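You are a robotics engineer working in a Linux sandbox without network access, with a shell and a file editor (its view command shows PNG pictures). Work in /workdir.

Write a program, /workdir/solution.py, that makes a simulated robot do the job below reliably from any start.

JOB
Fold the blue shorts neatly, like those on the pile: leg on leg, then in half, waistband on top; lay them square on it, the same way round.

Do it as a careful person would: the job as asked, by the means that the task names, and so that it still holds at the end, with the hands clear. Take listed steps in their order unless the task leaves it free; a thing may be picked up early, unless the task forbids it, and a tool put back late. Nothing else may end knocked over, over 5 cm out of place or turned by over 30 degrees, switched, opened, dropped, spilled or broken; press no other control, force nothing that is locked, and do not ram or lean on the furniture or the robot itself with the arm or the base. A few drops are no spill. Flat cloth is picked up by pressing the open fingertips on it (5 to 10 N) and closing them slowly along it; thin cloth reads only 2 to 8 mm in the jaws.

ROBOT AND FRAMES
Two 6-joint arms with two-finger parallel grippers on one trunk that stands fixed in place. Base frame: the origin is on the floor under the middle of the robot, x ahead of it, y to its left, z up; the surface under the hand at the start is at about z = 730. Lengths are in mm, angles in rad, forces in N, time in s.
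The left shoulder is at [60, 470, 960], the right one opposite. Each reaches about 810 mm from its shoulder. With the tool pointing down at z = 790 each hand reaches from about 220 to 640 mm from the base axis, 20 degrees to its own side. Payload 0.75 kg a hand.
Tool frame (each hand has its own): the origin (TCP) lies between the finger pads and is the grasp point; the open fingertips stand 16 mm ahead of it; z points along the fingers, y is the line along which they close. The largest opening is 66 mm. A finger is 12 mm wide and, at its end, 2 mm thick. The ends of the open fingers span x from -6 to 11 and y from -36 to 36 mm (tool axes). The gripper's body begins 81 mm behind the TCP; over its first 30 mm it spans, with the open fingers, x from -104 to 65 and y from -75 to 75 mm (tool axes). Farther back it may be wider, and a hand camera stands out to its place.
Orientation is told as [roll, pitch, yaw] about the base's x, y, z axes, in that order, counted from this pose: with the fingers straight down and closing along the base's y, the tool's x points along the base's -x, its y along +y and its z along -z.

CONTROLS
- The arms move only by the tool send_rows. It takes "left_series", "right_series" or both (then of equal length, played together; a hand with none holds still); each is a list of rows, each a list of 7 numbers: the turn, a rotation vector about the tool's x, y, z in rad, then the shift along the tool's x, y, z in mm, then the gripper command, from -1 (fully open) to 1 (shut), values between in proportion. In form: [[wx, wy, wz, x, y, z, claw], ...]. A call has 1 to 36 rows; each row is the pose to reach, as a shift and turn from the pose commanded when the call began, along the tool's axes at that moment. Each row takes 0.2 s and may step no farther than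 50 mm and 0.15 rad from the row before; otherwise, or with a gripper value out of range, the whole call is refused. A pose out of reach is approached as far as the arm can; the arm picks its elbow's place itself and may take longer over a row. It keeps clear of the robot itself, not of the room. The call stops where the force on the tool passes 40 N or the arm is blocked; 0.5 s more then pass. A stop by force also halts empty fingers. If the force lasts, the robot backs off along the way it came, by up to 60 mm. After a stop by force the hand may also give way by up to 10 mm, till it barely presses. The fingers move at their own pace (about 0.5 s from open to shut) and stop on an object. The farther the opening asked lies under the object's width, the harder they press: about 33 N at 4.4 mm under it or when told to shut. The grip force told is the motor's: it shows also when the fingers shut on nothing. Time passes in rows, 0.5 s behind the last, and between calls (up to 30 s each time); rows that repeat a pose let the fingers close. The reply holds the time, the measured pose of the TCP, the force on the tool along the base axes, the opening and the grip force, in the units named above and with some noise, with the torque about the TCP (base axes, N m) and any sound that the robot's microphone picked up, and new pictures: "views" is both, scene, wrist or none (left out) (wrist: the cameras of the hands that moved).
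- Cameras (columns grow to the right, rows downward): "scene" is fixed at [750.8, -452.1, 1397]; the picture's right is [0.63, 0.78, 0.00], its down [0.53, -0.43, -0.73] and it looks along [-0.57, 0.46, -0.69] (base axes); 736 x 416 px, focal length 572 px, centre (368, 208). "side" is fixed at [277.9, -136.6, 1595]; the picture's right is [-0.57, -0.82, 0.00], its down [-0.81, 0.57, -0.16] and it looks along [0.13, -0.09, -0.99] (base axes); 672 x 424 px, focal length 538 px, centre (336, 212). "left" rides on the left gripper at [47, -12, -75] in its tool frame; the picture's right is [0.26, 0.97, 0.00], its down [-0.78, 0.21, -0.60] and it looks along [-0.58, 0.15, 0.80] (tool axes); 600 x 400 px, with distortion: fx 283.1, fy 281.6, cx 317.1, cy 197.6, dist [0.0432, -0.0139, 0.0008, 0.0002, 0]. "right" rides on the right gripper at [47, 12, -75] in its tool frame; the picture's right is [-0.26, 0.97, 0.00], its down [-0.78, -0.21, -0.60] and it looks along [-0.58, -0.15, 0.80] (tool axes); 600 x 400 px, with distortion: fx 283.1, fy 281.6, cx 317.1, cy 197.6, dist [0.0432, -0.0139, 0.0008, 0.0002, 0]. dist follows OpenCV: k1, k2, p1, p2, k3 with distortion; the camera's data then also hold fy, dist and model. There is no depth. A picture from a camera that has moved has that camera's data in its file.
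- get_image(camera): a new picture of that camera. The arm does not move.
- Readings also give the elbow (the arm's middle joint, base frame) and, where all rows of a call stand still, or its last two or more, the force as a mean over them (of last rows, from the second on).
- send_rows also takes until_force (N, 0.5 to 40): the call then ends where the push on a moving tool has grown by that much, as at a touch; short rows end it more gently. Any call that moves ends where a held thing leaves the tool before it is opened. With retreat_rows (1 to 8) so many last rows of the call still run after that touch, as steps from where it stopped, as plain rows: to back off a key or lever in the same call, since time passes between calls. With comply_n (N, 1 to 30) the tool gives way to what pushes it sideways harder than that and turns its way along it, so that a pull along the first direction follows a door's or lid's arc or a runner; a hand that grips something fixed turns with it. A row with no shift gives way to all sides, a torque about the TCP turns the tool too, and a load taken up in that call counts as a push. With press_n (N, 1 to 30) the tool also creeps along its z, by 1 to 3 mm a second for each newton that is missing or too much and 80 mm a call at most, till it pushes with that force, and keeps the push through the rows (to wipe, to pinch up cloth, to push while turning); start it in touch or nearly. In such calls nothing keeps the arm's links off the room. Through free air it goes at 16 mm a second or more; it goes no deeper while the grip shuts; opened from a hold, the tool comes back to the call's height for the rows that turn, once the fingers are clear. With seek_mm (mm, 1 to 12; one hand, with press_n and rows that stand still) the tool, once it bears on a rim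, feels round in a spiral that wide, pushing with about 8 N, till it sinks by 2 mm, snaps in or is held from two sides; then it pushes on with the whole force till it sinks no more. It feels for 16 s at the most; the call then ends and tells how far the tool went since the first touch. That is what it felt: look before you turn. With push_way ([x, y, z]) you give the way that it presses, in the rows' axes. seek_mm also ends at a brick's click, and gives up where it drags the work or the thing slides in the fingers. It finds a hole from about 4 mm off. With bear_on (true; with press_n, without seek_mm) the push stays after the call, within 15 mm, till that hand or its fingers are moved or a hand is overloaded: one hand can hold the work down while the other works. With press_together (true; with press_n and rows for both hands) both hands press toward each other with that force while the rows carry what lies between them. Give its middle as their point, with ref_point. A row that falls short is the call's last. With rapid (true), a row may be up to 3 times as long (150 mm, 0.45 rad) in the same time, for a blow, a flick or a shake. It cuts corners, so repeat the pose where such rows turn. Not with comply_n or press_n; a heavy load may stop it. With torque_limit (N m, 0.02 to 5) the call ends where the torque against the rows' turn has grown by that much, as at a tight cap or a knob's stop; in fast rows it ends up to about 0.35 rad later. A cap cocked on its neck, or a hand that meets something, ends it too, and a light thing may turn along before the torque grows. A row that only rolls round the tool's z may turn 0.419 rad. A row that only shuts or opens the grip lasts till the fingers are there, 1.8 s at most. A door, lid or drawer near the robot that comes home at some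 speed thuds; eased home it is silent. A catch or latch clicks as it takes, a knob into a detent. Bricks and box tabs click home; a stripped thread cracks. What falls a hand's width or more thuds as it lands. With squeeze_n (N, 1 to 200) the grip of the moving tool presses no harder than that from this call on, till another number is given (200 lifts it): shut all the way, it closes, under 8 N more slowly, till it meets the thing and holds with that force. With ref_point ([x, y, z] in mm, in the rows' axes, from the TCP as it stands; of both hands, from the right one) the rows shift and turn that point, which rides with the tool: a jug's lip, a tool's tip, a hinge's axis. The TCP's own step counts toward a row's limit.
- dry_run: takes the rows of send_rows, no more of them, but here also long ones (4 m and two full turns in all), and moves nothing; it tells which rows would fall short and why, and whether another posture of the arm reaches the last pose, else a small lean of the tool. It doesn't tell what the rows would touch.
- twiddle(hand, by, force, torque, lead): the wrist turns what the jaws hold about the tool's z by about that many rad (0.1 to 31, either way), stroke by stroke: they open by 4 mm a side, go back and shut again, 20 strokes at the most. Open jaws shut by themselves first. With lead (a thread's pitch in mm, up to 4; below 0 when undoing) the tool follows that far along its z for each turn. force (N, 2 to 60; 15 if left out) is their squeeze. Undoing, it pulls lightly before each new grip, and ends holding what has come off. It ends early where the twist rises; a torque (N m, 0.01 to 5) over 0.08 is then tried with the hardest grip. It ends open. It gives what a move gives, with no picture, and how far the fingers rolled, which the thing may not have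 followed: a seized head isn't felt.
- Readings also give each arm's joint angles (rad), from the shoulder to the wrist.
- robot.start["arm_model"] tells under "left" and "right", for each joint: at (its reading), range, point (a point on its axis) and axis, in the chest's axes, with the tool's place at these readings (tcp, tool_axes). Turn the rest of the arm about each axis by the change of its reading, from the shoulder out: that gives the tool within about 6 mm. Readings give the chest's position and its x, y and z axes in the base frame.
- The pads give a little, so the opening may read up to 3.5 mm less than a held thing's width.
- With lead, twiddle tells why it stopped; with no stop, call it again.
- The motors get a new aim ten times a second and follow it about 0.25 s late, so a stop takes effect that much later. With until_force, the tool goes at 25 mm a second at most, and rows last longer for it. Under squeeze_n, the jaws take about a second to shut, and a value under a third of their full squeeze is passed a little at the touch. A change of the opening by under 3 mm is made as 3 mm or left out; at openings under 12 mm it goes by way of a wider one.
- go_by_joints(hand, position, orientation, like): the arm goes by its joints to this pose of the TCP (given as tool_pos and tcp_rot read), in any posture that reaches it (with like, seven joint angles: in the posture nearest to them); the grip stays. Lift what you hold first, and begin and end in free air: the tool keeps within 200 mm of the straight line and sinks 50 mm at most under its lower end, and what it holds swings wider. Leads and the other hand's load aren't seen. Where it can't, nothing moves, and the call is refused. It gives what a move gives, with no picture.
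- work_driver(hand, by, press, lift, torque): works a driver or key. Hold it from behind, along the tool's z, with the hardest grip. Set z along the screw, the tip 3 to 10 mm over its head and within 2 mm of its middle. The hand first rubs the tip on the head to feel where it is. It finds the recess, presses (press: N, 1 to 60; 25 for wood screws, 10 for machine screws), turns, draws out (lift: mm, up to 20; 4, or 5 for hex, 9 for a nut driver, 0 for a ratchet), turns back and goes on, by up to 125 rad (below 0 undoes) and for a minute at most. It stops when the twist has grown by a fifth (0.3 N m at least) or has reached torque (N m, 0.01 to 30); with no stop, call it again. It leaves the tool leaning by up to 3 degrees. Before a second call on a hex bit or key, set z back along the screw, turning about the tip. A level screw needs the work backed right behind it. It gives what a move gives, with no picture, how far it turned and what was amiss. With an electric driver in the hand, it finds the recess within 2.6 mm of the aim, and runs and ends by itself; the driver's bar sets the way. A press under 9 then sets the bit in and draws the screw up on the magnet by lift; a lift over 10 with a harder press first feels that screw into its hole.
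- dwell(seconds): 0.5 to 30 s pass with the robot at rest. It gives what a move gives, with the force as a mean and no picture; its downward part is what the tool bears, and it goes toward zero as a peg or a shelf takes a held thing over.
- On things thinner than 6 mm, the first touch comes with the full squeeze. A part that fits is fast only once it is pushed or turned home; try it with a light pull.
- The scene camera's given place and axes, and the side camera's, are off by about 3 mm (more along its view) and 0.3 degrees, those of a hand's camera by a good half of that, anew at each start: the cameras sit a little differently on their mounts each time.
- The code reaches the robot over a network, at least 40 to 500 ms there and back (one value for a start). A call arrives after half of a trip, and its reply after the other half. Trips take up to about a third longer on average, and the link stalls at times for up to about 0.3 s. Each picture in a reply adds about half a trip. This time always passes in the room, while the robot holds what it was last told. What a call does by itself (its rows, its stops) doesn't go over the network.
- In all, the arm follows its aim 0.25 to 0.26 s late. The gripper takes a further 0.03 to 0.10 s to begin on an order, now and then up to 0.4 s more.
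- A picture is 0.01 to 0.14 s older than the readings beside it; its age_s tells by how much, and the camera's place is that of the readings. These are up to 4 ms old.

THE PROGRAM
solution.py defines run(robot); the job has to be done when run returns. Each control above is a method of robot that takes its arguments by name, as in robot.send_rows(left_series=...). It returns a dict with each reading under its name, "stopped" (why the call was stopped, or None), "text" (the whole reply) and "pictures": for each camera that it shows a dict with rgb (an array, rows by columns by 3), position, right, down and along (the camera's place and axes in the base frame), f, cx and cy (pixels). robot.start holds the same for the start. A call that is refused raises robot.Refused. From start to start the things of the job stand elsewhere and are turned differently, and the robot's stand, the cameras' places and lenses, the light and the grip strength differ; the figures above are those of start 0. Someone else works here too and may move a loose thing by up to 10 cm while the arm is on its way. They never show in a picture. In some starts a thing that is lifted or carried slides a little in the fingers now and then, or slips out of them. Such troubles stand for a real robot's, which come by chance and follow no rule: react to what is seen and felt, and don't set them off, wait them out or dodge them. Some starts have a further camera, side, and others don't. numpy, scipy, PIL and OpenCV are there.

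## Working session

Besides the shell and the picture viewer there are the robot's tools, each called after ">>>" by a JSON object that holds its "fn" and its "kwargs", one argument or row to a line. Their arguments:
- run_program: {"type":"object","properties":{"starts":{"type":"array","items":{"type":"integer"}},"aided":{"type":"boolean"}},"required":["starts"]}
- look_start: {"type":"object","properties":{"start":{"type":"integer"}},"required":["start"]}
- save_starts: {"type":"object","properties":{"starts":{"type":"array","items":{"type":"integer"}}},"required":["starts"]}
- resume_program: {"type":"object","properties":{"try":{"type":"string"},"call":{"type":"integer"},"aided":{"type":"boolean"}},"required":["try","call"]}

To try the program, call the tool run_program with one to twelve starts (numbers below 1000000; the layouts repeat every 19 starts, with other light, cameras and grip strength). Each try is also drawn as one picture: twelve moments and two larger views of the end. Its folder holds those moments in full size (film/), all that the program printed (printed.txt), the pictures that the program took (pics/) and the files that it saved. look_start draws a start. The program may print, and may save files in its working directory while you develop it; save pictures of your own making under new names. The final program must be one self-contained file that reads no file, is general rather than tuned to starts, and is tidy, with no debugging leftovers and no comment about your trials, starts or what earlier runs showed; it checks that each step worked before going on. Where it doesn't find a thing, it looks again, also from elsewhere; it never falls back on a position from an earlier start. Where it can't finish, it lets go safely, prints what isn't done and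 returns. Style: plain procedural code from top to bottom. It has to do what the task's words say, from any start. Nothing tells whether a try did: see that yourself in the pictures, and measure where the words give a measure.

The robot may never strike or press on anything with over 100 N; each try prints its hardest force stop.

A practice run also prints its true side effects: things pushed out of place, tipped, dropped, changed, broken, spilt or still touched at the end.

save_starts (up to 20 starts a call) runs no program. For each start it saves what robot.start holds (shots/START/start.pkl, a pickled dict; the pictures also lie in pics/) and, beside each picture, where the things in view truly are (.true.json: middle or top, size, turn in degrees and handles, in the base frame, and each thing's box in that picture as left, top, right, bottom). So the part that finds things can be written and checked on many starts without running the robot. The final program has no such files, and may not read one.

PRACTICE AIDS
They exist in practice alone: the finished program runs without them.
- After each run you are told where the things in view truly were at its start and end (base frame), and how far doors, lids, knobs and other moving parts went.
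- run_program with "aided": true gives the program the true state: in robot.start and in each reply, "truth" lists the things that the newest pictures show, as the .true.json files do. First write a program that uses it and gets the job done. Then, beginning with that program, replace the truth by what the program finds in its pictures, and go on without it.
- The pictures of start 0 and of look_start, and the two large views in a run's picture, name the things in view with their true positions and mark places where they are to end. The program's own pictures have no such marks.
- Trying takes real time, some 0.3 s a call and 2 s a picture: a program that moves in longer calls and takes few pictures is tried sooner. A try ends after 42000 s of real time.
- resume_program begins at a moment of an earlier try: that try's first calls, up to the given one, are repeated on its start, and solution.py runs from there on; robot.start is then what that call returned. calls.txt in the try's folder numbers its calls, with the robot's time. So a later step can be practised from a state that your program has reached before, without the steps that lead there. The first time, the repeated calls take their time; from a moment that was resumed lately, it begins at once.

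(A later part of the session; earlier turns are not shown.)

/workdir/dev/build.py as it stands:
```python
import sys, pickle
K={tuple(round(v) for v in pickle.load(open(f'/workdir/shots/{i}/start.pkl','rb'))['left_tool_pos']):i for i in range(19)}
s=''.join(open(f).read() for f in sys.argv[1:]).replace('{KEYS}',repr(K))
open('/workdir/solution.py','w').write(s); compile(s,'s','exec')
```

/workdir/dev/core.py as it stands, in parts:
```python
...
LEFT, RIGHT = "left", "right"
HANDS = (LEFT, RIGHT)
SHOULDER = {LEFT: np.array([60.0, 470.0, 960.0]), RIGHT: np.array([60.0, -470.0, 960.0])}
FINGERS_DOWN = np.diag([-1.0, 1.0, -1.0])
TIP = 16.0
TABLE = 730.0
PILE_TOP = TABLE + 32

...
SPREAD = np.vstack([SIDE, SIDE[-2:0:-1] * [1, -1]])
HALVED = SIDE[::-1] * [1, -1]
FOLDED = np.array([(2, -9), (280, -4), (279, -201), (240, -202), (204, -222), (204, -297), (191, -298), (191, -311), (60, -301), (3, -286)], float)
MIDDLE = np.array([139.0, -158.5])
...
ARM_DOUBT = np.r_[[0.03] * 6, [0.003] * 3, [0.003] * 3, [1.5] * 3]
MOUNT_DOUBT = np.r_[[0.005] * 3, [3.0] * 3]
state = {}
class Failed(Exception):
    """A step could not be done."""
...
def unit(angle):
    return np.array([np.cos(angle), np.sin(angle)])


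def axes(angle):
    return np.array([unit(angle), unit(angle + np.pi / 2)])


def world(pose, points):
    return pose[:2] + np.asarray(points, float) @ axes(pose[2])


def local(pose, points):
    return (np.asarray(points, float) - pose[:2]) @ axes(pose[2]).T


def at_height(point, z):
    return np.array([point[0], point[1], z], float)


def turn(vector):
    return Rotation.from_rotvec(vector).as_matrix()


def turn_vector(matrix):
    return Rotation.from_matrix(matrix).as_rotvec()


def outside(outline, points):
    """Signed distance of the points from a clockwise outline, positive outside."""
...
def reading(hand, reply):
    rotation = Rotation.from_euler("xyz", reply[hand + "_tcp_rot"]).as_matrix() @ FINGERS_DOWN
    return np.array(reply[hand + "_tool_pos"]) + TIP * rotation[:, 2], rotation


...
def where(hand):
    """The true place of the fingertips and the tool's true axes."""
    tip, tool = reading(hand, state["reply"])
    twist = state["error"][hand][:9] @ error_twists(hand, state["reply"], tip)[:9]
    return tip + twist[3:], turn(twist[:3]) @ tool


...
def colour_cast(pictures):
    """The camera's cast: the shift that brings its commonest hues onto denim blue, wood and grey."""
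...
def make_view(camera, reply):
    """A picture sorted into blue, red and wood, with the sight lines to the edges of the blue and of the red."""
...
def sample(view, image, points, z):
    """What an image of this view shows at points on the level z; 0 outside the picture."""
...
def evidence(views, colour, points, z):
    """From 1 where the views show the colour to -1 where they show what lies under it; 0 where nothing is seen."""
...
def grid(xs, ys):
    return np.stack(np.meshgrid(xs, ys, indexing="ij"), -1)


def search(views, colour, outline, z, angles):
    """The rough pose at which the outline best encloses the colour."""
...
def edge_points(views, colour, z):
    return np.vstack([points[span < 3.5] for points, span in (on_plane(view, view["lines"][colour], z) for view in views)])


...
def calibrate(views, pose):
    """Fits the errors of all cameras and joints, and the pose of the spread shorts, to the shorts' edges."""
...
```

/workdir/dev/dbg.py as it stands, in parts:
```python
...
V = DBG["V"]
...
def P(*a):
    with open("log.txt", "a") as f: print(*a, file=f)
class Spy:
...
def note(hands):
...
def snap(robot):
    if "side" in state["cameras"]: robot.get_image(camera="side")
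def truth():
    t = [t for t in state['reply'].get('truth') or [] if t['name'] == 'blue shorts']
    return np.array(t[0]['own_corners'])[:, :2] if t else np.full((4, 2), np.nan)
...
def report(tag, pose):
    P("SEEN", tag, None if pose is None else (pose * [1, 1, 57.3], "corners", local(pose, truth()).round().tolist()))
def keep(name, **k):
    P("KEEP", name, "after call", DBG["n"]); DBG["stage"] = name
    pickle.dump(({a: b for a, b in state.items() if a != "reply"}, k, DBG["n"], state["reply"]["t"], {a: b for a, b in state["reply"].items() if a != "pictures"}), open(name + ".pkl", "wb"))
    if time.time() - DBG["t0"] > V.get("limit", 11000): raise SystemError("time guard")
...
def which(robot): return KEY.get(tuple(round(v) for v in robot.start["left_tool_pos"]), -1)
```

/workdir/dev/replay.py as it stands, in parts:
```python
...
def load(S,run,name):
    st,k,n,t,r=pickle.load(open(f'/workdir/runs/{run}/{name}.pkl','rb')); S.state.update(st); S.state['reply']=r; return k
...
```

View /workdir/pics/s.png

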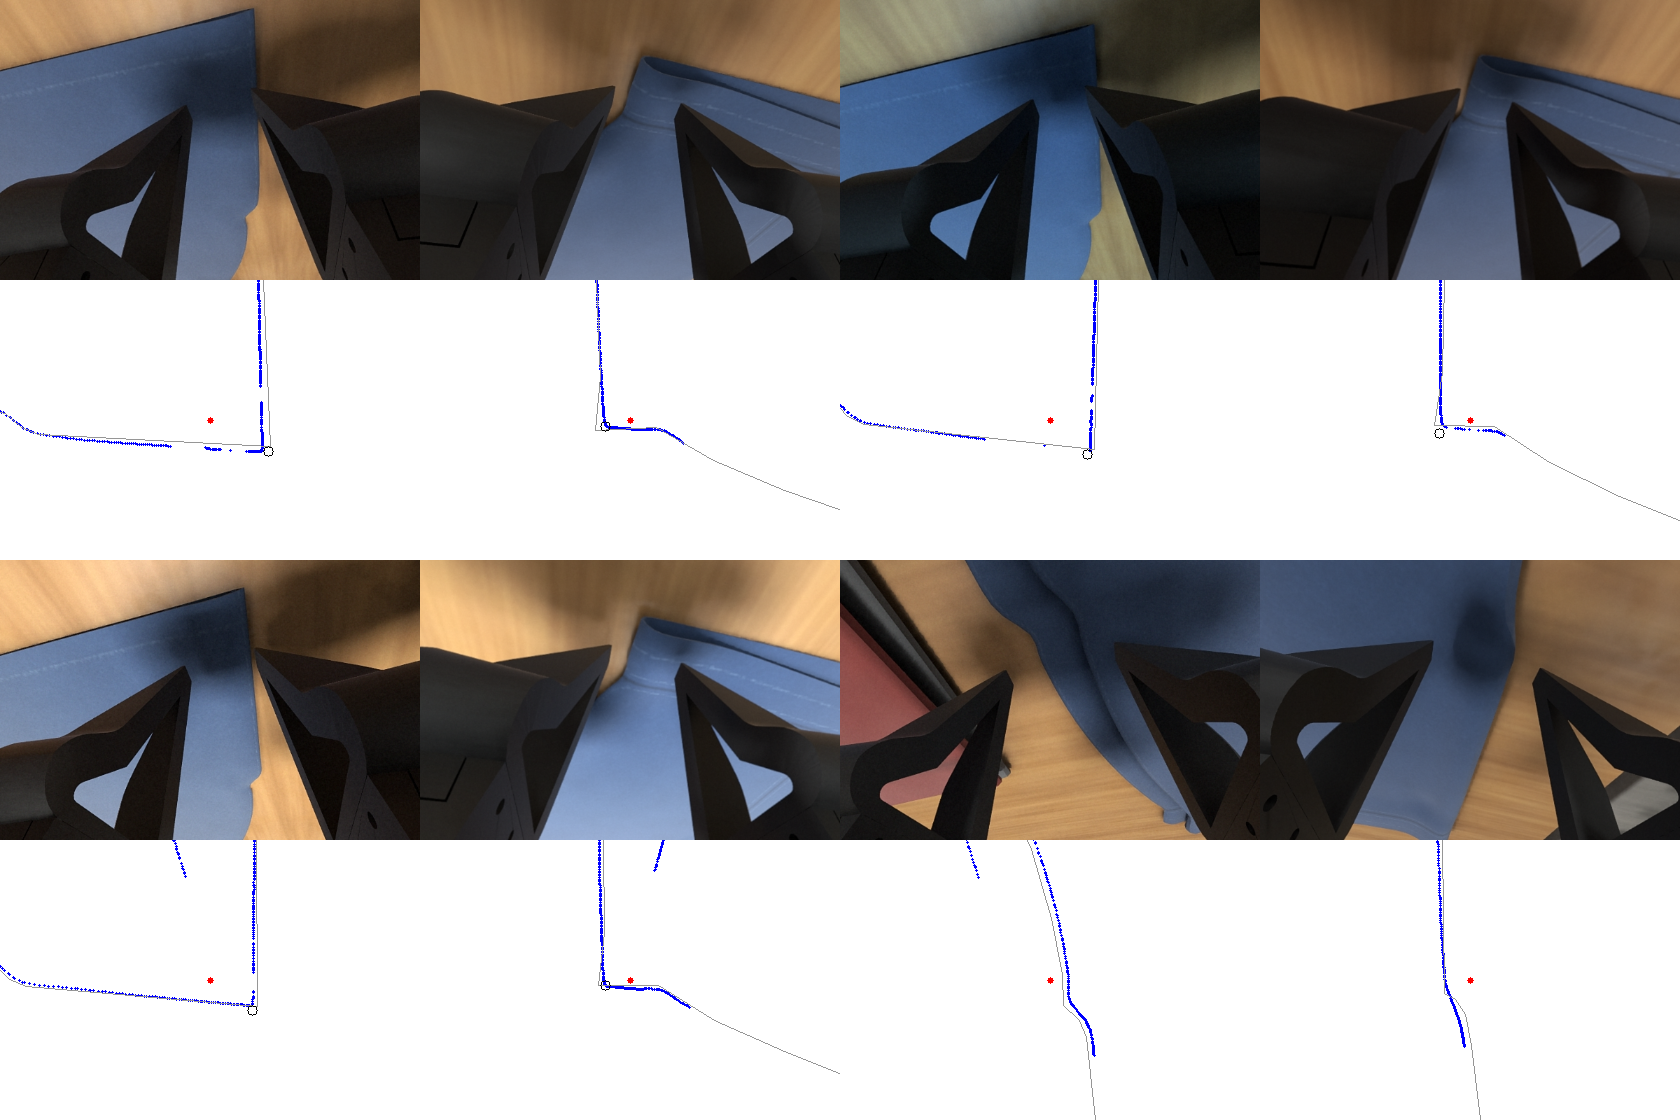

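```bash
cd /workdir && python - <<'E'
import pickle
for a in (100,101,102,103): print([round(v) for v in pickle.load(open(f'shots/{a}/start.pkl','rb'))['left_tool_pos']],[round(v) for v in pickle.load(open(f'shots/{a%19}/start.pkl','rb'))['left_tool_pos']])
E
cat > dev/see2.py <<'E'


def find(views, colour, outline, z, angle):
    """The pose of an outline that is turned by about this angle; None where the views don't show it."""
    rough = search(views, colour, outline, z, angle + np.arange(-0.6, 0.61, 0.04))
    return None if rough is None else refine(edge_points(views, colour, z), outline, rough)


def offset_seen(views, outline, pose, spot, z):
    """How far the blue edges round one spot of the outline lie from where the pose has them; None where they aren't seen."""
    points = edge_points(views, "blue", z)
    shift = np.zeros(2)
    for gate in (45, 15, 6):
        inside = local(pose, points - shift)
        chosen = points[(np.abs(outside(outline, inside)) < gate) & (np.linalg.norm(inside - spot, axis=1) < 55 + gate)]
        if len(chosen) < 15:
            return None
        shift = least_squares(lambda s: np.r_[outside(outline, local(pose, chosen - s)), 0.2 * s], shift, loss="soft_l1", f_scale=gate / 5).x
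    return shift


def mismatch(views, colour, outline, pose, z):
    """The share of the outline's seen surroundings that has the wrong colour for this pose."""
    points = grid(np.arange(-80.0, 570, 10), np.arange(-400.0, 410, 10))
    distance = outside(outline, points.reshape(-1, 2)).reshape(points.shape[:2])
    seen = evidence(views, colour, world(pose, points), z) * np.sign(distance) * (np.abs(distance) > 20) * (np.abs(distance) < 80)
    return (seen > 0.5).sum() / ((np.abs(seen) > 0.5).sum() + 50)
E
cat > dev/motion2.py <<'E'


# ---------------------------------------------------------------- moving

def pointing(yaw, tilt=0.0, toward=0.0):
    """Tool axes with the fingers closing across the direction yaw, and tilted from straight down towards a direction."""
    return turn(tilt * at_height(unit(toward - np.pi / 2), 0)) @ turn([0, 0, yaw]) @ FINGERS_DOWN


def bearing(hand, point):
    return np.arctan2(point[1] - SHOULDER[hand][1], point[0] - SHOULDER[hand][0])


def spare_reach(hand, tip, tool):
    """By how much the wrist stays inside the space that shoulder and elbow can bring it to."""
    wrist = tip - 216 * tool[:, 2] - SHOULDER[hand]
    out, up = np.hypot(wrist[0], wrist[1]), wrist[2]
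    if np.arctan2(up, out) > 0.152:
        return 604 - np.hypot(out, up)
    return 300 - np.hypot(max(out - 302.4, 0), up - 46.3)


def first_in_reach(hand, tip, tools, margin):
    return tools[np.argmax([min(spare_reach(hand, tip, tool), margin) for tool in tools])]


def leaning(hand, tip, yaw, level=False):
    """The most upright tool that reaches the point and clears the robot; with level, both fingertips stay at one height."""
    toward, tilts = bearing(hand, tip), np.arange(0, 0.86 if level else 1.45, 0.01)
    if tip[0] < 255 and tip[2] < 880 and not (level and abs(np.sin(yaw)) > 0.8) and spare_reach(hand, tip, FINGERS_DOWN) > 40:
        toward, tilts = np.pi, [min((255 - tip[0]) / 105, 0.6)]
    towards = [toward]
    if level:
        square = yaw if np.cos(toward - yaw) > 0 else yaw + np.pi
        towards = square + np.array([0, 0.15, 0.3, 0.5]) * np.arcsin(np.sin(toward - square))
    for way in towards:
        tool = first_in_reach(hand, tip, [pointing(yaw, tilt, way) for tilt in tilts], 26 if level else 16)
        if spare_reach(hand, tip, tool) >= 22:
            break
    return tool


def within_reach(hand, tip, tool):
    """The tool, leant away from the shoulder as far as the reach needs."""
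    return first_in_reach(hand, tip, [turn(tilt * at_height(unit(bearing(hand, tip) - np.pi / 2), 0)) @ tool for tilt in np.arange(0, 0.6, 0.01)], 16)


def take_bearings(hand):
    """Starts the hand's plan afresh from where it stands."""
    (tip, tool), (true_tip, true_tool) = reading(hand, state["reply"]), where(hand)
    state["aim"][hand] = (tip, tool)
    state["plan"][hand] = (true_tip, true_tool, state["plan"][hand][2])
    state["trim"][hand] = (tip - true_tip, tool @ true_tool.T)


def play(robot, paths, views=None, **options):
    """Runs rows of (fingertip place, tool axes, opening) for each hand."""
    count = max(len(path) for path in paths.values())
    paths = {hand: path + path[-1:] * (count - len(path)) for hand, path in paths.items()}
    for first in range(0, count, 36):
        series = {}
        for hand, path in paths.items():
            (tip0, tool0), (shift, rotation) = state["aim"][hand], state["trim"][hand]
            series[hand + "_series"] = []
            for row in path[first:first + 36]:
                tip, tool = row[0] + shift, rotation @ row[1]
                step = tool0.T @ (tip - TIP * tool[:, 2] - tip0 + TIP * tool0[:, 2])
                series[hand + "_series"].append(np.r_[turn_vector(tool0.T @ tool), step, np.clip(1 - row[2] / 33, -1, 1)].tolist())
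                state["aim"][hand], state["plan"][hand] = (tip, tool), row
        if views and first + 36 >= count:
            series["views"] = views
        reply = state["reply"] = robot.send_rows(**series, **options)
        note(list(paths))
        if reply["stopped"] or "out of reach" in reply["text"]:
            for hand in paths:
                take_bearings(hand)
            raise Failed("a move ended early: " + (reply["stopped"] or "out of reach"))


def move(robot, ways, step=45.0, hold=0, **options):
    """Leads the hands together through their waypoints; what a waypoint leaves out stays as it is."""
    paths = {}
    for hand in ways:
        (tip, tool), (shift, rotation) = state["aim"][hand], state["trim"][hand]
        paths[hand] = [(tip - shift, rotation.T @ tool, state["plan"][hand][2])]
    last = {hand: state["plan"][hand] for hand in ways}
    for index in range(max(len(way) for way in ways.values())):
        legs = {}
        for hand, way in ways.items():
            start, given = paths[hand][-1], way[min(index, len(way) - 1)]
            goal = last[hand] = (*given, *last[hand][len(given):])
            legs[hand] = (start, goal[0] - start[0], turn_vector(goal[1] @ start[1].T), goal[2] - start[2])
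        count = int(np.ceil(max(max(np.linalg.norm(shift) / step, np.linalg.norm(spin) / 0.14, 1) for _, shift, spin, _ in legs.values())))
        for hand, (start, shift, spin, widen) in legs.items():
            paths[hand] += [(start[0] + share * shift, turn(share * spin) @ start[1], start[2] + share * widen) for share in np.arange(1, count + 1) / count]
    play(robot, {hand: path[1:] + path[-1:] * hold for hand, path in paths.items()}, **options)


def carry(robot, ways, **options):
    """Moves through waypoints of (fingertip place, yaw), leaning the tools no more than their reach needs."""
    move(robot, {hand: [(tip, leaning(hand, tip, yaw)) for tip, yaw in way] for hand, way in ways.items()}, 35, **options)


def miss(hand):
    """The shift and the turn from where the hand truly stands to where it was sent."""
    (tip, tool), (goal_tip, goal_tool, _) = where(hand), state["plan"][hand]
    return goal_tip - tip, turn_vector(goal_tool @ tool.T)


def trim(hands):
    """Adds what the soft joints leave the hands short by to their next commands."""
    for hand in hands:
        (shift, rotation), (short, twist) = state["trim"][hand], miss(hand)
        state["trim"][hand] = (shift + np.clip(short * [0.9, 0.9, 0.7], -20, 20), turn(np.clip(twist, -0.07, 0.07)) @ rotation)


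def retarget(hand, shift):
    """Shifts the place where the hand is meant to stand; settle then takes it there."""
    state["plan"][hand] = (state["plan"][hand][0] + shift, *state["plan"][hand][1:])
    state["trim"][hand] = (state["trim"][hand][0] - shift, state["trim"][hand][1])


def settle(robot, hands, tolerance):
    """Comes down afresh on the same place, with trimmed commands, until the hands truly stand there."""
    for attempt in range(3):
        hands = [hand for hand in hands if np.linalg.norm(miss(hand)[0] * [1, 1, 0.35]) > tolerance or np.linalg.norm(miss(hand)[1]) > 0.007 * tolerance]
        if not hands:
            return
        trim(hands)
        move(robot, {hand: [(state["plan"][hand][0] - back * state["plan"][hand][1][:, 2],) for back in (40, 40, 20, 0)] for hand in hands}, hold=1)


def hover(robot, grips, z):
    """Brings the open hands over their grips of (place, yaw, opening, dip), and looks. The finger that dip points to stands that much lower."""
    ways = {}
    for hand, (place, yaw, opening, dip) in grips.items():
        tool = turn(np.cross([0, 0, 1], at_height(dip, 0)) / opening) @ leaning(hand, at_height(place, z), yaw, True)
        ways[hand] = [(at_height(place, z + 23) - 45 * tool[:, 2], tool, opening), (at_height(place, z + 23),)]
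    move(robot, ways, hold=2, views="wrist")
    return last_views()


def pressing(place, tool, z):
    """Where to send fingertips that are to press on the level z: the farther the arm reaches, the more it gives."""
    return at_height(place, z + 6 - 22 * np.hypot(tool[0, 2], tool[1, 2]))


def touch(robot, hands, z):
    """Sets the open fingertips on what lies under them, pressing on until each hand feels it."""
    rises = (6, 0, 0, 0, 0, 0)
    for attempt in range(5):
        plans = {hand: state["plan"][hand] for hand in hands}
        try:
            play(robot, {hand: [(pressing(tip, tool, z + up), tool, opening) for up in rises] for hand, (tip, tool, opening) in plans.items()}, press_n=4)
        except Failed:
            continue
        hands, rises = [hand for hand in hands if state["reply"][hand + "_force"][2] < 5], (0, 0, 0)
        if not hands:
            return


def resync(hands):
    """Takes note of how far the hands sank while they pressed."""
    for hand in hands:
        tip, tool, opening = state["plan"][hand]
        sunk = at_height((0, 0), pressing(tip, tool, where(hand)[0][2] - 11)[2] - tip[2])
        state["aim"][hand] = (state["aim"][hand][0] + sunk, state["aim"][hand][1])
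        state["plan"][hand] = (tip + sunk, tool, opening)


def shut(robot, shifts, force, pace):
    """Shuts the pressed fingertips along the cloth, by pace millimetres a row, while each hand moves by its shift."""
    paths = {}
    for hand, shift in shifts.items():
        tip, tool, opening = state["plan"][hand]
        gaps = [*np.arange(opening - pace, 12, -pace), 0.0]
        paths[hand] = [(tip + at_height(shift * min((opening - gap + pace / 2) / opening, 1) + 0.15 * (-1) ** row, 0), tool, gap) for row, gap in enumerate(gaps)]
    play(robot, paths, press_n=force)
    resync(shifts)


def release(robot, hands, opening, sweeps=None, rises=(3, 8, 25, 55, 85)):
    """Opens the fingers and lifts them off; with sweeps they first brush aside, which lays a pinched edge out again."""
    paths = {hand: [] for hand in hands}
    for hand in hands:
        start, tool, gap = state["plan"][hand]
        for row, up in enumerate(rises, 1):
            tip = start + at_height(sweeps[hand] * min(row / (len(rises) - 3), 1) if sweeps else (0, 0), up)
            paths[hand].append((tip, within_reach(hand, tip, tool), max(gap + (opening - gap) * min(row / 3, 1), 14)))
    play(robot, paths)


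# ---------------------------------------------------------------- looking

def last_views():
    return [make_view(camera, state["reply"]) for camera in state["reply"].get("pictures", {})]


def shoot(robot, *posts):
    """Takes the open hands to posts of (fingertip place, yaw, tilt) for a picture each, then adds those of the fixed cameras."""
    shots = []
    for post in posts:
        move(robot, {hand: [(np.array(tip, float), pointing(yaw, tilt, bearing(hand, tip)), 66.0)] for hand, (tip, yaw, tilt) in post.items()}, hold=2, views="wrist")
        shots += [(hand, state["reply"]) for hand in state["reply"].get("pictures", {})]
    return shots + [(camera, robot.get_image(camera=camera)) for camera in state["cameras"] if camera not in HANDS]


def look(robot, *posts):
    return [make_view(*shot) for shot in shoot(robot, *posts)]


def both(tip, yaw, tilt):
    """A post for the left hand, and its mirror image for the right."""
    return {LEFT: (tip, yaw, tilt), RIGHT: ((tip[0], -tip[1], tip[2]), -yaw, tilt)}


ROUND = (both((340, 190, 980), -0.3, 0.0), both((560, 230, 980), -2.0, 0.3), both((430, 250, 1100), -1.2, 0.0), both((290, 430, 1100), -0.6, -0.2))
HIGH_ROUND = (both((330, 250, 1130), -0.2, 0.0), both((450, 330, 1100), -1.5, 0.1), both((290, 560, 1100), 0.0, -0.1))


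def locate(robot, post, colour, outline, z, angle):
    """Finds an outline from a post, or else from all round, and makes sure that the cloth has that shape."""
    for posts in ((post,), HIGH_ROUND):
        views = look(robot, *posts)
        pose = find(views, colour, outline, z, angle)
        P("locate", None if pose is None else (pose * [1, 1, 57.3], round(mismatch(views, colour, outline, pose, z), 3)))
        if pose is not None and mismatch(views, colour, outline, pose, z) < 0.12:
            return pose
    raise Failed("the " + colour + " shorts don't lie as they should")


def begin(robot):
    start = robot.start
    state.update(reply=start, model=start["arm_model"], cameras=list(start["pictures"]), aim={}, trim={}, plan={hand: (None, None, 66.0) for hand in HANDS})
    state["error"] = {camera: np.zeros(len(ARM_DOUBT if camera in HANDS else MOUNT_DOUBT)) for camera in state["cameras"]}
    for hand in HANDS:
        take_bearings(hand)


def survey(robot):
    """Looks the table over from several sides, calibrates the arms and cameras, and finds the spread shorts and the pile."""
    for posts in (ROUND, HIGH_ROUND + ROUND):
        shots = shoot(robot, *posts)
        state["cast"] = {camera: colour_cast([reply["pictures"][camera] for name, reply in shots if name == camera]) for camera in state["cameras"]}
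        views = [make_view(*shot) for shot in shots]
        shorts = search(views, "blue", SPREAD, TABLE + 3, np.arange(-0.6, 0.61, 0.04))
        if shorts is None:
            continue
        state["error"], shorts, misfit = calibrate(views, shorts)
        for hand in HANDS:
            take_bearings(hand)
        pile = find(views, "red", FOLDED, PILE_EDGE, 0.0)
        P("survey", shorts * [1, 1, 57.3], misfit, "pile", None if pile is None else (world(pile, MIDDLE), pile[2] * 57.3))
        if misfit < 2 and pile is not None:
            return shorts, pile
    raise Failed("the spread shorts and the pile weren't found")
E
sed -i 's/^PILE_TOP = TABLE + 32/PILE_TOP = TABLE + 32\nPILE_EDGE = TABLE + 19/' dev/core.py
cat > dev/g1.py <<'E'


# ---------------------------------------------------------------- sliding and pinching

def placed(spot, place, angle):
    """The pose that puts a spot of an outline at this place."""
    return np.r_[np.array(place, float) - np.array(spot, float) @ axes(angle), angle]


def swing(start, end, count):
    """Poses on the way from one pose to another, turning about the one point that stays in place."""
    angle = end[2] - start[2]
    pivot = np.linalg.solve(np.eye(2) - axes(angle).T, end[:2] - start[:2] @ axes(angle))
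    return [np.r_[pivot + (start[:2] - pivot) @ axes(angle * share), start[2] + angle * share] for share in np.linspace(0, 1, count)]


def glide(start, end, middle, count):
    """Poses on the way from one pose to another, with the middle going straight."""
    return [placed(middle, (1 - share) * world(start, middle) + share * world(end, middle), (1 - share) * start[2] + share * end[2]) for share in np.linspace(0, 1, count)]


def apart(pose, other, outline):
    """How far the outline's corners lie apart at most between two poses."""
    return np.linalg.norm(world(pose, outline) - world(other, outline), axis=1).max()


def clear_of(pile, outline, pose, gap):
    """The pose, moved to the left as far as is needed to leave a gap to the pile."""
    return pose + [0, max(world(pile, FOLDED)[:, 1].max() + gap - world(pose, outline)[:, 1].min(), 0), 0]


def slide(robot, outline, poses, spots, z, stretch):
    """Presses both hands on the shorts and slides them through the poses, drawing the cloth between the hands taut."""
    yaws, spots = {}, dict(spots)
    for hand in HANDS:
        farthest = max(poses, key=lambda pose: np.linalg.norm(world(pose, spots[hand]) - SHOULDER[hand][:2]))
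        yaws[hand] = bearing(hand, world(farthest, spots[hand])) - farthest[2]
        spots[hand] = spots[hand] - max(np.linalg.norm(world(farthest, spots[hand]) - SHOULDER[hand][:2]) - 698, 0) * unit(yaws[hand])
    along = (spots[LEFT] - spots[RIGHT]) / np.linalg.norm(spots[LEFT] - spots[RIGHT])
    ways = {hand: [] for hand in HANDS}
    for index, pose in enumerate(poses[1:], 1):
        for hand, sign in ((LEFT, 0.5), (RIGHT, -0.5)):
            place = world(pose, spots[hand] + sign * stretch * min(index / 3, 1) * along)
            tool = leaning(hand, at_height(place, z), pose[2] + yaws[hand], True)
            ways[hand].append((pressing(place, tool, z), tool))
    try:
        views = hover(robot, {hand: (world(poses[0], spots[hand]), poses[0][2] + yaws[hand], 50.0, np.zeros(2)) for hand in HANDS}, z)
        P("hover mismatch", round(mismatch(views, "blue", outline, poses[0], z), 3))
        if mismatch(views, "blue", outline, poses[0], z) < 0.15:
            settle(robot, HANDS, 4)
            touch(robot, HANDS, z)
            move(robot, ways, 30, press_n=5)
            resync(HANDS)
    except Failed as why:
        P("SLIDE CUT", why)
    release(robot, HANDS, 50.0)


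def pinch(robot, outline, pose, edges, z, opening, beside, force, pace, follow):
    """Pinches edges given as (spot, side, yaw, dip): one finger lands beside the edge and one on the cloth. Tells how the spots lay."""
    out = {hand: side * unit(pose[2] + np.pi / 2) for hand, (spot, side, yaw, dip) in edges.items()}
    grips = {hand: (world(pose, spot) - (opening / 2 - beside) * out[hand], pose[2] + yaw, opening, dip * out[hand]) for hand, (spot, side, yaw, dip) in edges.items()}
    offsets = {view["camera"]: offset_seen([view], outline, pose, edges[view["camera"]][0], z) for view in hover(robot, grips, z)}
    P("offsets", offsets)
    for hand in edges:
        if offsets.get(hand) is None:
            raise Failed("the edge to be pinched isn't under the " + hand + " hand")
        retarget(hand, at_height(offsets[hand] @ out[hand] * out[hand] if follow else offsets[hand], 0))
    settle(robot, edges, 2.5)
    touch(robot, list(edges), z)
    shut(robot, {hand: -follow * opening * out[hand] for hand in edges}, force, pace)


def holds(hand, width):
    return state["reply"][hand + "_grip_width"] >= width


# ---------------------------------------------------------------- the steps of the job

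OVER_SPREAD = both((440, 280, 1020), -1.0, 0.1)
OVER_HALVED = {LEFT: ((380, 370, 1020), -0.6, 0.1), RIGHT: ((380, -80, 1020), 0.9, 0.2)}


def turn_spread(robot, shorts, pile, middle):
    """Slides the spread shorts through a quarter turn, which brings both corners of one side within reach."""
    for stroke in range(6):
        if shorts[2] < 0.45:
            goal, spots, stretch = placed((240, 0), (615, min(105, middle + 165)), 0.77), {LEFT: (410, 105), RIGHT: (140, -185)}, V["stretch"][0]
        else:
            goal, spots, stretch = placed((240, 0), (580, -40), 1.62), {LEFT: (140, 255), RIGHT: (112, -120)}, V["stretch"][1]
        goal = clear_of(pile, SPREAD, goal, 25)
        if shorts[2] > 1.4 and apart(shorts, goal, SPREAD) < 60 and world(shorts, (28, 315))[0] > 242:
            return shorts
        poses = swing(shorts, goal, 9)
        slide(robot, SPREAD, poses[:2] + [clear_of(pile, SPREAD, pose, 12) for pose in poses[2:]], spots, TABLE + 2, stretch)
        shorts = locate(robot, OVER_SPREAD, "blue", SPREAD, TABLE + 3, (shorts[2] + 3 * goal[2]) / 4)
        P("goal", goal * [1, 1, 57.3]); report("turned", shorts)
    raise Failed("the shorts couldn't be turned")


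CORNER = {LEFT: np.array([458.0, 198.0]), RIGHT: np.array([28.0, 315.0])}
CORNER_YAW = {LEFT: -np.pi, RIGHT: 0.0}


def grip_corners(robot, shorts):
    """Pinches the near waist corner with the left hand and the near hem corner with the right. Tells how much cloth each has bitten."""
    bite, missing = {}, HANDS
    for opening in (V["corner"], 40.0, 40.0, 46.0):
        try:
            pinch(robot, SPREAD, shorts, {hand: (CORNER[hand], 1, CORNER_YAW[hand], 1.5) for hand in missing}, TABLE + 2, opening, 9, 7, 99, 0)
            bite.update({hand: opening - 9 for hand in missing})
            missing = [hand for hand in missing if not holds(hand, 1)]
        except Failed as why:
            P("PINCH CUT", why)
            release(robot, HANDS, 40.0)
            shorts, missing = locate(robot, OVER_SPREAD, "blue", SPREAD, TABLE + 3, shorts[2]), HANDS
            continue
        if not missing:
            return shorts, bite
        release(robot, missing, 40.0, {hand: 12 * unit(shorts[2] + np.pi / 2) for hand in missing})
    raise Failed("the corners couldn't be pinched")


def fold_leg_on_leg(robot, shorts):
    """Draws the shorts nearer by the corners of the near half, and lays that half over on the far one."""
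    shorts, bite = grip_corners(robot, shorts)
    keep("gripped", shorts=shorts, bite=bite)
    free = {hand: CORNER[hand][1] - bite[hand] for hand in HANDS}
    span = np.hypot(CORNER[LEFT][0] - CORNER[RIGHT][0], free[LEFT] - free[RIGHT]) + V["taut"]

    def lead(pose, *stations, **options):
        """Each station gives n and the height of the hem corner, then of the waist corner."""
        ways = {hand: [] for hand in HANDS}
        for hem, waist in np.reshape(stations, (-1, 2, 2)):
            half = np.sqrt(span ** 2 - ((hem - waist) ** 2).sum()) / 2
            for hand, u, (n, up) in ((RIGHT, 243 - half, hem), (LEFT, 243 + half, waist)):
                ways[hand].append((at_height(world(pose, (u, n)), TABLE + up), pose[2] + CORNER_YAW[hand]))
        carry(robot, ways, **options)
        if not all(holds(hand, 0.7) for hand in HANDS):
            raise Failed("a corner slipped out")

    def arc(*stations):
        """The stations of an arc round the centre seam, made to fit the cloth that hangs free."""
        parts = np.reshape(stations, (-1, 2, 2))
        return parts * (1 + np.array([[free[RIGHT] - 294], [free[LEFT] - 177]]) / np.linalg.norm(parts, axis=2, keepdims=True))

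    def lower_half(guess):
        seen = refine(edge_points(last_views(), "blue", TABLE + 3), HALVED, guess, lambda u, n: n < -150, (45, 12))
        report("lower half", seen)
        return guess if seen is None else seen

    pose = placed((240, 0), (375, world(shorts, (240, 0))[1]), (shorts[2] + np.pi / 2) / 2)
    lead(pose, *arc((125, 135, 40, 80), (195, 255, 102, 160), (110, 280, 58, 180)), hold=2, views="both"); snap(robot)
    pose = lower_half(pose)
    lead(pose, *arc((10, 282, 5, 175), (-40, 260, -26, 156), (-120, 203, -70, 120), (-200, 128, -118, 78)), hold=2, views="both"); snap(robot)
    pose = lower_half(pose)
    corners = {}
    for hand, corner in ((RIGHT, (0, -318)), (LEFT, (481, -198))):
        offset = offset_seen([view for view in last_views() if view["camera"] == hand], HALVED, pose, corner, TABLE + 3)
        corners[hand] = corner + (0 if offset is None else offset @ axes(pose[2]).T)
    P("corners", corners, "true", local(pose, truth()[1:3]))
    pose = placed((240.5, 0), world(pose, ((corners[LEFT][0] + corners[RIGHT][0]) / 2, 0)), pose[2])
    hem, waist = (corners[hand][1] + inset + bite[hand] / 2 for hand, inset in ((RIGHT, V["inset"][0]), (LEFT, V["inset"][1])))
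    trim(HANDS)
    lead(pose, (hem + 26, 62, waist + 18, 42), (hem + 8, 30, waist + 6, 25), hold=1)
    trim(HANDS)
    lead(pose, (hem, 15, waist, 15), hold=1)
    release(robot, HANDS, 30.0, {hand: -V["sweep"] * unit(pose[2] + np.pi / 2) for hand in HANDS}, (0, 0, 0, 0, 2, 20, 50, 85))
    halved = locate(robot, both((400, 280, 1020), -1.0, 0.1), "blue", HALVED, TABLE + 4, pose[2])
    report("halved", halved)
    return halved


def turn_back(robot, halved, pile, middle):
    """Slides the halved shorts back to lie the pile's way round, and to the left."""
    goal = np.array([228.0, min(295, middle + 405), 0.0])
    for stroke in range(4):
        poses = glide(halved, goal, (225, -135), 10)
        slide(robot, HALVED, poses[:1] + [clear_of(pile, HALVED, pose, 12) for pose in poses[1:]], {LEFT: (390, -75), RIGHT: (95, -165)}, TABLE + 5, V["stretch"][2])
        halved = locate(robot, OVER_HALVED, "blue", HALVED, TABLE + 4, halved[2] / 4)
        report("turned back", halved)
        if apart(halved, goal, HALVED) < 45:
            return halved
    raise Failed("the halved shorts couldn't be turned back")


def over_pile(pile):
    x, y = world(pile, MIDDLE)
    return {RIGHT: ((max(x - 130, 290), y - 40, 1080), 0.0, 0.0)}


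def fetch_pile(robot, pile, halved):
    """Slides the pile up beside the halved shorts, where both hands reach over it. Tells where it stood and where it stands."""
    home = pile = locate(robot, over_pile(pile), "red", FOLDED, PILE_EDGE, pile[2])
    goal = np.array([242.0, world(halved, (10, -350))[1], halved[2] + 0.16])
    for stroke in range(4):
        spot = MIDDLE + [np.clip((goal[2] - pile[2]) * 170, -50, 60), 80]
        poses = glide(pile, goal + [0, 8, 0], MIDDLE, 5)[1:]
        poses[0][0] = min(poses[0][0], pile[0]) if stroke == 0 else poses[0][0]
        try:
            views = hover(robot, {RIGHT: (world(pile, spot), pile[2] + np.pi / 2, 66.0, np.zeros(2))}, PILE_TOP)
            P("hover mismatch", round(mismatch(views, "red", FOLDED, pile, PILE_TOP - 5), 3))
            settle(robot, [RIGHT], 4)
            touch(robot, [RIGHT], PILE_TOP)
            move(robot, {RIGHT: [(at_height(world(pose, spot), PILE_TOP + 6), pointing(pose[2] + np.pi / 2)) for pose in poses]}, 25, hold=1, press_n=5)
            resync([RIGHT])
        except Failed as why:
            P("FETCH CUT", why)
        release(robot, [RIGHT], 66.0)
        guess = placed(spot, where(RIGHT)[0][:2], goal[2])
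        pile = locate(robot, over_pile(guess), "red", FOLDED, PILE_EDGE, (pile[2] + goal[2]) / 2)
        P("fetched", pile * [1, 1, 57.3], "goal", goal * [1, 1, 57.3], apart(pile, goal, FOLDED[:3]))
        if apart(pile, goal, FOLDED[:2]) < 22 and local(halved, world(pile, (200, -5)))[1] < -305:
            return home, pile
    raise Failed("the pile couldn't be brought near")


def lift_fold_line(robot, halved):
    """Pinches both ends of the line of the second fold, and lifts them. Tells where the hands hold the shorts."""
    edges = {LEFT: (np.array([V["line"], 0.0]), 1, 0.0, 4), RIGHT: (np.array([V["line"], -285.0]), -1, 0.0, 4)}
    for opening, beside in (V["edge"], (60.0, 11), (64.0, 12), (64.0, 12)):
        try:
            pinch(robot, HALVED, halved, edges, TABLE + 5, opening, beside, 9, 8, 0.45)
            tips = {hand: local(halved, where(hand)[0][:2]) for hand in HANDS}
            P("tips", tips)
            if all(holds(hand, 2) for hand in HANDS):
                carry(robot, {hand: [(at_height(world(halved, tips[hand]), TABLE + up), halved[2]) for up in (50, 140)] for hand in HANDS}, hold=1, views="wrist"); snap(robot)
                bare = [max(sample(view, view["wood"], world(halved, spot + grid(np.arange(-20.0, 41, 5), -side * np.arange(8.0, 24, 4))), TABLE + 3).mean() for view in last_views())
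                        for spot, side, _, _ in edges.values()]
                P("bare", bare)
                if min(bare) > 0.15 and all(holds(hand, 2) for hand in HANDS):
                    return halved, tips
                carry(robot, {hand: [(at_height(world(halved, tips[hand]), TABLE + 14), halved[2])] for hand in HANDS})
        except Failed as why:
            P("PINCH CUT", why)
        release(robot, HANDS, 50.0, {hand: 45 * side * unit(halved[2] + np.pi / 2) for hand, (_, side, _, _) in edges.items()}, (4, 6, 8, 8, 10, 25, 55, 85))
        halved = locate(robot, OVER_HALVED, "blue", HALVED, TABLE + 4, halved[2])
    raise Failed("the halved shorts couldn't be lifted")


def lay_on_pile(robot, halved, pile):
    """Carries the shorts over the pile, hanging from their fold line, and lays them down on it from the far side."""
    halved, tips = lift_fold_line(robot, halved)
    keep("held", halved=halved, pile=pile, tips=tips)
    flap = {hand: 480 - tips[hand][0] for hand in HANDS}
    side = {LEFT: tips[LEFT][1] + V["side"][0], RIGHT: tips[RIGHT][1] + V["side"][1]}
    last = {hand: 276 - flap[hand] + taken for hand, taken in zip(HANDS, V["taken"])}
    top = max(flap.values()) + 8

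    def lead(*stations, **options):
        """Each station gives how far the hands are from their last place on the pile, and their height over it."""
        carry(robot, {hand: [(at_height(world(pile, (last[hand] + ahead, side[hand])), PILE_TOP + up), pile[2]) for ahead, up in stations] for hand in HANDS}, hold=1, **options); snap(robot)
        if not all(holds(hand, 1.5) for hand in HANDS):
            raise Failed("the shorts slipped out")

    carry(robot, {hand: [(at_height(world(halved, tips[hand]), PILE_TOP + top), halved[2]), (at_height(world(pile, (last[hand] + V["path"][0][0], side[hand])), PILE_TOP + top), pile[2])] for hand in HANDS}, hold=2); snap(robot)
    lead(*V["path"][:2])
    trim(HANDS)
    lead(*V["path"][2:-1])
    trim(HANDS)
    lead(V["path"][-1])
    release(robot, HANDS, V["let_go"][0], {hand: sign * V["let_go"][1] * unit(pile[2] + np.pi / 2) for hand, sign in ((LEFT, 1), (RIGHT, -1))}, V["let_go"][2])


def over_packet(pile):
    (x, y), side = world(pile, MIDDLE), world(pile, (139, 0))[1]
    return [{RIGHT: ((max(x - 110, 285), y - 50, 1080), 0.0, -0.25), LEFT: ((x, side + 110, 1050), -1.4, 0.1)}, {RIGHT: ((x + 10, y - 50, 1080), 0.0, 0.0)}]


def overhangs(views, pile):
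    """How far the blue edges stand out over the pile's, at two places on each side."""
    u, n = local(pile, edge_points(views, "blue", PILE_TOP + 12)).T
    found = {}
    for name, out, across, windows in (("near", 2 - u, n, (-50, -240)), ("far", u - 279, n, (-45, -160)), ("left", n + 6, u, (60, 230)), ("right", -301 - n, u, (50, 130))):
        for middle in windows:
            chosen = out[(np.abs(across - middle) < 25) & (np.abs(out) < 60)]
            found[name, middle] = round(np.median(chosen)) if len(chosen) > 4 else None
    return found


def return_pile(robot, pile, home):
    """Pushes the pile, with the folded shorts on it, back to where it stood."""
    du, dn = local(pile, world(home, MIDDLE)) - MIDDLE
    spot = np.array([np.clip(MIDDLE[0] + 158 * du / dn, 70, 210), 4.0])

    def pusher(pose, gap, z):
        tip = at_height(world(pose, spot + [0, gap]), z)
        return tip, first_in_reach(RIGHT, tip, [pointing(pose[2] + np.pi / 2, tilt, pose[2] - np.pi / 2) for tilt in np.arange(0.48, -0.3, -0.02)], 12), 66.0

    move(robot, {LEFT: [(np.array([340.0, 330, 1040]), pointing(-0.5))], RIGHT: [pusher(pile, 28, 900), pusher(pile, 28, TABLE + 9)]}, hold=1)
    settle(robot, [RIGHT], 3)
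    move(robot, {RIGHT: [pusher(pose, 0, TABLE + 7) for pose in glide(pile, home, MIDDLE, 6)]}, 25, hold=1)
    move(robot, {RIGHT: [pusher(home, 30, TABLE + 20), pusher(home, 50, 900)]})
    views = look(robot, over_pile(home))
    report("home", home)
    report("end", find(views, "blue", FOLDED, PILE_TOP + 12, home[2]))
E
cat > dev/e15.py <<'E'


BASE = dict(stretch=(26, 6, 12), corner=34.0, taut=12, inset=(15, 4), sweep=50, line=211.0, edge=(56.0, 10), side=(0, -6), taken=(15, 4),
            path=((223, 240), (173, 170), (83, 100), (30, 50), (0, 20)), let_go=(50.0, 35, (3, 6, 9, 12, 25, 55, 85)), extra=None)
VARIANTS = {0: dict(extra="slide"),
            4: dict(extra="pat", let_go=(36.0, 0, (3, 6, 10, 25, 55, 85))),
            3: dict(path=((223, 240), (193, 170), (100, 90), (45, 35), (0, 16)), extra="flap"),
            15: dict(edge=(46.0, 9), stretch=(36, 6, 12), extra="slide"),
            8: dict(path=((205, 240), (160, 170), (80, 100), (30, 55), (0, 26)), stretch=(26, 0, 12), extra="pat"),
            14: dict(corner=30.0, edge=(50.0, 10), let_go=(56.0, 50, (0, 0, 2, 4, 6, 25, 55, 85)))}


def run(robot):
    k = which(robot); V.update(BASE); V.update(VARIANTS[k]); P(VARIANTS[k]); robot = Spy(robot); begin(robot)
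    try:
        shorts, pile = survey(robot); keep("surveyed", shorts=shorts, pile=pile)
        middle = shorts[1]
        turned = turn_spread(robot, shorts, pile, middle); keep("turned", turned=turned, pile=pile)
        halved = fold_leg_on_leg(robot, turned); keep("halved", halved=halved, pile=pile)
        halved = turn_back(robot, halved, pile, middle); keep("back", halved=halved, pile=pile)
        home, pile = fetch_pile(robot, pile, halved); keep("fetched", halved=halved, pile=pile, home=home)
        lay_on_pile(robot, halved, pile); keep("laid", pile=pile, home=home)
        P("OVER", overhangs(look(robot, *over_packet(pile)), pile)); report("pile", pile); keep("measured", pile=pile, home=home)
        if V["extra"]:
            if V["extra"] == "slide":
                slide(robot, FOLDED, glide(pile, pile + [12, 12, 0], MIDDLE, 4), {LEFT: (110, -45), RIGHT: (110, -235)}, PILE_TOP + 18, 4)
            else:
                spots = {LEFT: (25, -45), RIGHT: (25, -240)} if V["extra"] == "pat" else {LEFT: (215, -30), RIGHT: (150, -215)}
                hover(robot, {hand: (world(pile, spots[hand]), pile[2] + np.pi / 2 * (V["extra"] != "pat") * (1 if hand == RIGHT else -1), 50.0, np.zeros(2)) for hand in HANDS}, PILE_TOP + 28)
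                touch(robot, HANDS, PILE_TOP + 14)
                if V["extra"] == "flap":
                    move(robot, {hand: [(state["plan"][hand][0] + at_height(15 * unit(pile[2]), 0),)] for hand in HANDS}, 8, hold=1, press_n=4)
                resync(HANDS); release(robot, HANDS, 50.0)
            P("OVER", overhangs(look(robot, *over_packet(pile)), pile)); report("pile", pile); keep("extra", pile=pile, home=home)
        return_pile(robot, pile, home)
    except (Failed, SystemError) as why:
        P("FAILED", why); release(robot, HANDS, 50.0); look(robot, both((340, 300, 1040), -0.5, 0.0))
E
sed -i 's/^    spots = {LEFT: (25/XX/' dev/e15.py
cat > dev/mock.py <<'E'
# kinematic stand-in: checks row limits, reach and exceptions only
import sys, pickle, numpy as np, importlib.util, os, json
os.chdir('/tmp')
from scipy.spatial.transform import Rotation as R
np.seterr(all='ignore')
class Bot:
    class Refused(Exception): pass
    def __init__(s,k):
        s.start=pickle.load(open(f'/workdir/shots/{k}/start.pkl','rb')); s.r=dict(s.start); s.t=0; s.seen=set(); s.n=0
        s.p={h:(np.array(s.start[h+'_tool_pos']),R.from_euler('xyz',s.start[h+'_tcp_rot']).as_matrix()@S.FINGERS_DOWN) for h in S.HANDS}
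    def get_image(s,camera): return {}
    def send_rows(s,views=None,**k):
        r=dict(s.r); s.n+=1; r.pop('pictures',None); f=sys._getframe(1); names=[]
        while f and f.f_code.co_name!='run': names.append(f.f_code.co_name); f=f.f_back
        tag='<'.join(n for n in names if n not in('call','play','move','carry'))
        for h in S.HANDS:
            rows=k.get(h+'_series')
            if not rows: continue
            assert len(rows)<=36; p,Q=s.p[h]; prev=np.zeros(7); worst=(99,None)
            for w in np.array(rows):
                assert np.linalg.norm(w[3:6]-prev[3:6])<=50,(h,w,prev,tag); assert (R.from_rotvec(w[:3])*R.from_rotvec(prev[:3]).inv()).magnitude()<=.15,(h,w,prev,tag); prev=w
                p2,Q2=p+Q@w[3:6],Q@R.from_rotvec(w[:3]).as_matrix(); tip=p2+16*Q2[:,2]; m=S.spare_reach(h,tip,Q2)
                yaw=(np.arctan2(-Q2[1,0],-Q2[0,0])-S.bearing(h,tip)+np.pi)%(2*np.pi)-np.pi
                if abs(yaw)>2.85: m=-99
                if m<worst[0]: worst=(m,tip.round(),round(yaw,2),round(np.degrees(np.arccos(min(-Q2[2,2],1)))))
            if worst[0]<(15 if 'press_n' in k else 6): print('  reach',h,round(worst[0]),*worst[1:],tag)
            s.p[h]=(p2,Q2); r[h+'_tool_pos']=p2.tolist(); r[h+'_tcp_rot']=R.from_matrix(Q2@S.FINGERS_DOWN).as_euler('xyz').tolist(); r[h+'_grip_width']=max(6,33*(1-w[6])); r[h+'_force']=[0,0,9]; n=len(rows)
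        tips=[s.p[h][0] for h in S.HANDS]
        if np.linalg.norm(tips[0]-tips[1])<180: print('  close',tips[0].round(),tips[1].round(),tag)
        s.t+=0.2*n+0.9; r['t']=s.t; s.r=r; return r
PILES={0:(492,-614,4),1:(361,-463,-3),2:(383,-641,0),3:(404,-567,-1),4:(373,-480,2),5:(383,-555,-1),6:(362,-573,0),7:(412,-569,-10),8:(382,-509,4),9:(406,-462,3),12:(453,-583,-1),13:(397,-630,-9),14:(451,-621,-8),15:(398,-656,-1),16:(431,-660,3),18:(396,-591,-10)}
def fake(S,k):
    T=[t for t in json.load(open(f'/workdir/shots/{k}/pics/000_side.true.json'))['things'] if t['name']=='blue shorts'][0]; c=np.array(T['own_corners'])[:,:2]
    x,y,a=PILES[k]; cur={'blue':np.r_[(c[0]+c[1])/2,np.arctan2(*(c[0]-c[1])[::-1])-np.pi/2],'red':S.placed((139,-158.5),(x,y),np.radians(a))}
    def survey(robot): S.state['cast']={c:(0,0) for c in S.state['cameras']}; [S.shoot(robot,*q) for q in (S.ROUND,S.HIGH_ROUND)]; return cur['blue'],cur['red']
    S.survey=survey; S.look=lambda robot,*p:S.shoot(robot,*p) and []
    slide=S.slide
    def slide2(robot,o,poses,*a): slide(robot,o,poses,*a); cur['blue']=poses[-1]+1e-3
    S.slide=slide2; glide=S.glide
    def glide2(a,b,m,n):
        if m is S.MIDDLE: cur['red']=b-[0,8,0]
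        return glide(a,b,m,n)
    S.glide=glide2
    def locate(robot,post,colour,*a): S.shoot(robot,post); return cur[colour]
    S.locate=locate; S.find=lambda *a:cur['red']; S.mismatch=lambda *a:0; S.offset_seen=lambda *a:np.zeros(2); S.overhangs=lambda *a:{}
    def refine(p,o,g,*a,**k): cur['blue']=g; return g
    S.last_views=lambda:[{'camera':h,'wood':0} for h in S.HANDS]; S.refine=refine; S.edge_points=lambda *a:None; S.sample=lambda *a:np.ones(3)
    hover=S.hover
    S.hover=lambda robot,grips,z:[v for v in hover(robot,grips,z) if v['camera'] in grips]
    S.truth=lambda:S.world(cur['blue'],[(0,317),(0,-317),(480,-197),(480,197)])
    if hasattr(S,'VARIANTS'): S.VARIANTS.setdefault(k,{})
for k in map(int,sys.argv[1:]):
    open('log.txt','w'); sp=importlib.util.spec_from_file_location('s','/workdir/solution.py'); S=importlib.util.module_from_spec(sp); sp.loader.exec_module(S)
    fake(S,k); b=Bot(k); S.run(b); print(k,'ok',round(b.t),b.n,[l for l in open('log.txt') if 'FAILED' in l or 'CUT' in l])
E
python dev/build.py dev/core.py dev/see2.py dev/motion2.py dev/dbg.py dev/g1.py dev/e15.py && time python dev/mock.py 0 3 4 8 14 15
```

```text
[317, 158, 1026] [336, 113, 998]
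[342, 94, 1001] [340, 100, 980]
[333, 120, 1017] [346, 78, 1005]
[336, 112, 1002] [320, 152, 1021]
  reach right 15 [439.  53. 733.] -0.99 36 shut<pinch<lift_fold_line<lay_on_pile
0 ok 176 62 []
  reach right 15 [439.  53. 733.] -0.99 36 shut<pinch<lift_fold_line<lay_on_pile
3 ok 177 62 []
  reach right 15 [439.  53. 733.] -0.99 36 shut<pinch<lift_fold_line<lay_on_pile
4 ok 174 61 []
  reach right 15 [439.  53. 733.] -0.99 36 shut<pinch<lift_fold_line<lay_on_pile
8 ok 174 61 []
14 ok 163 56 []
15 ok 175 62 []
real	0m6.062s
user	0m6.003s
sys	0m0.129s
```

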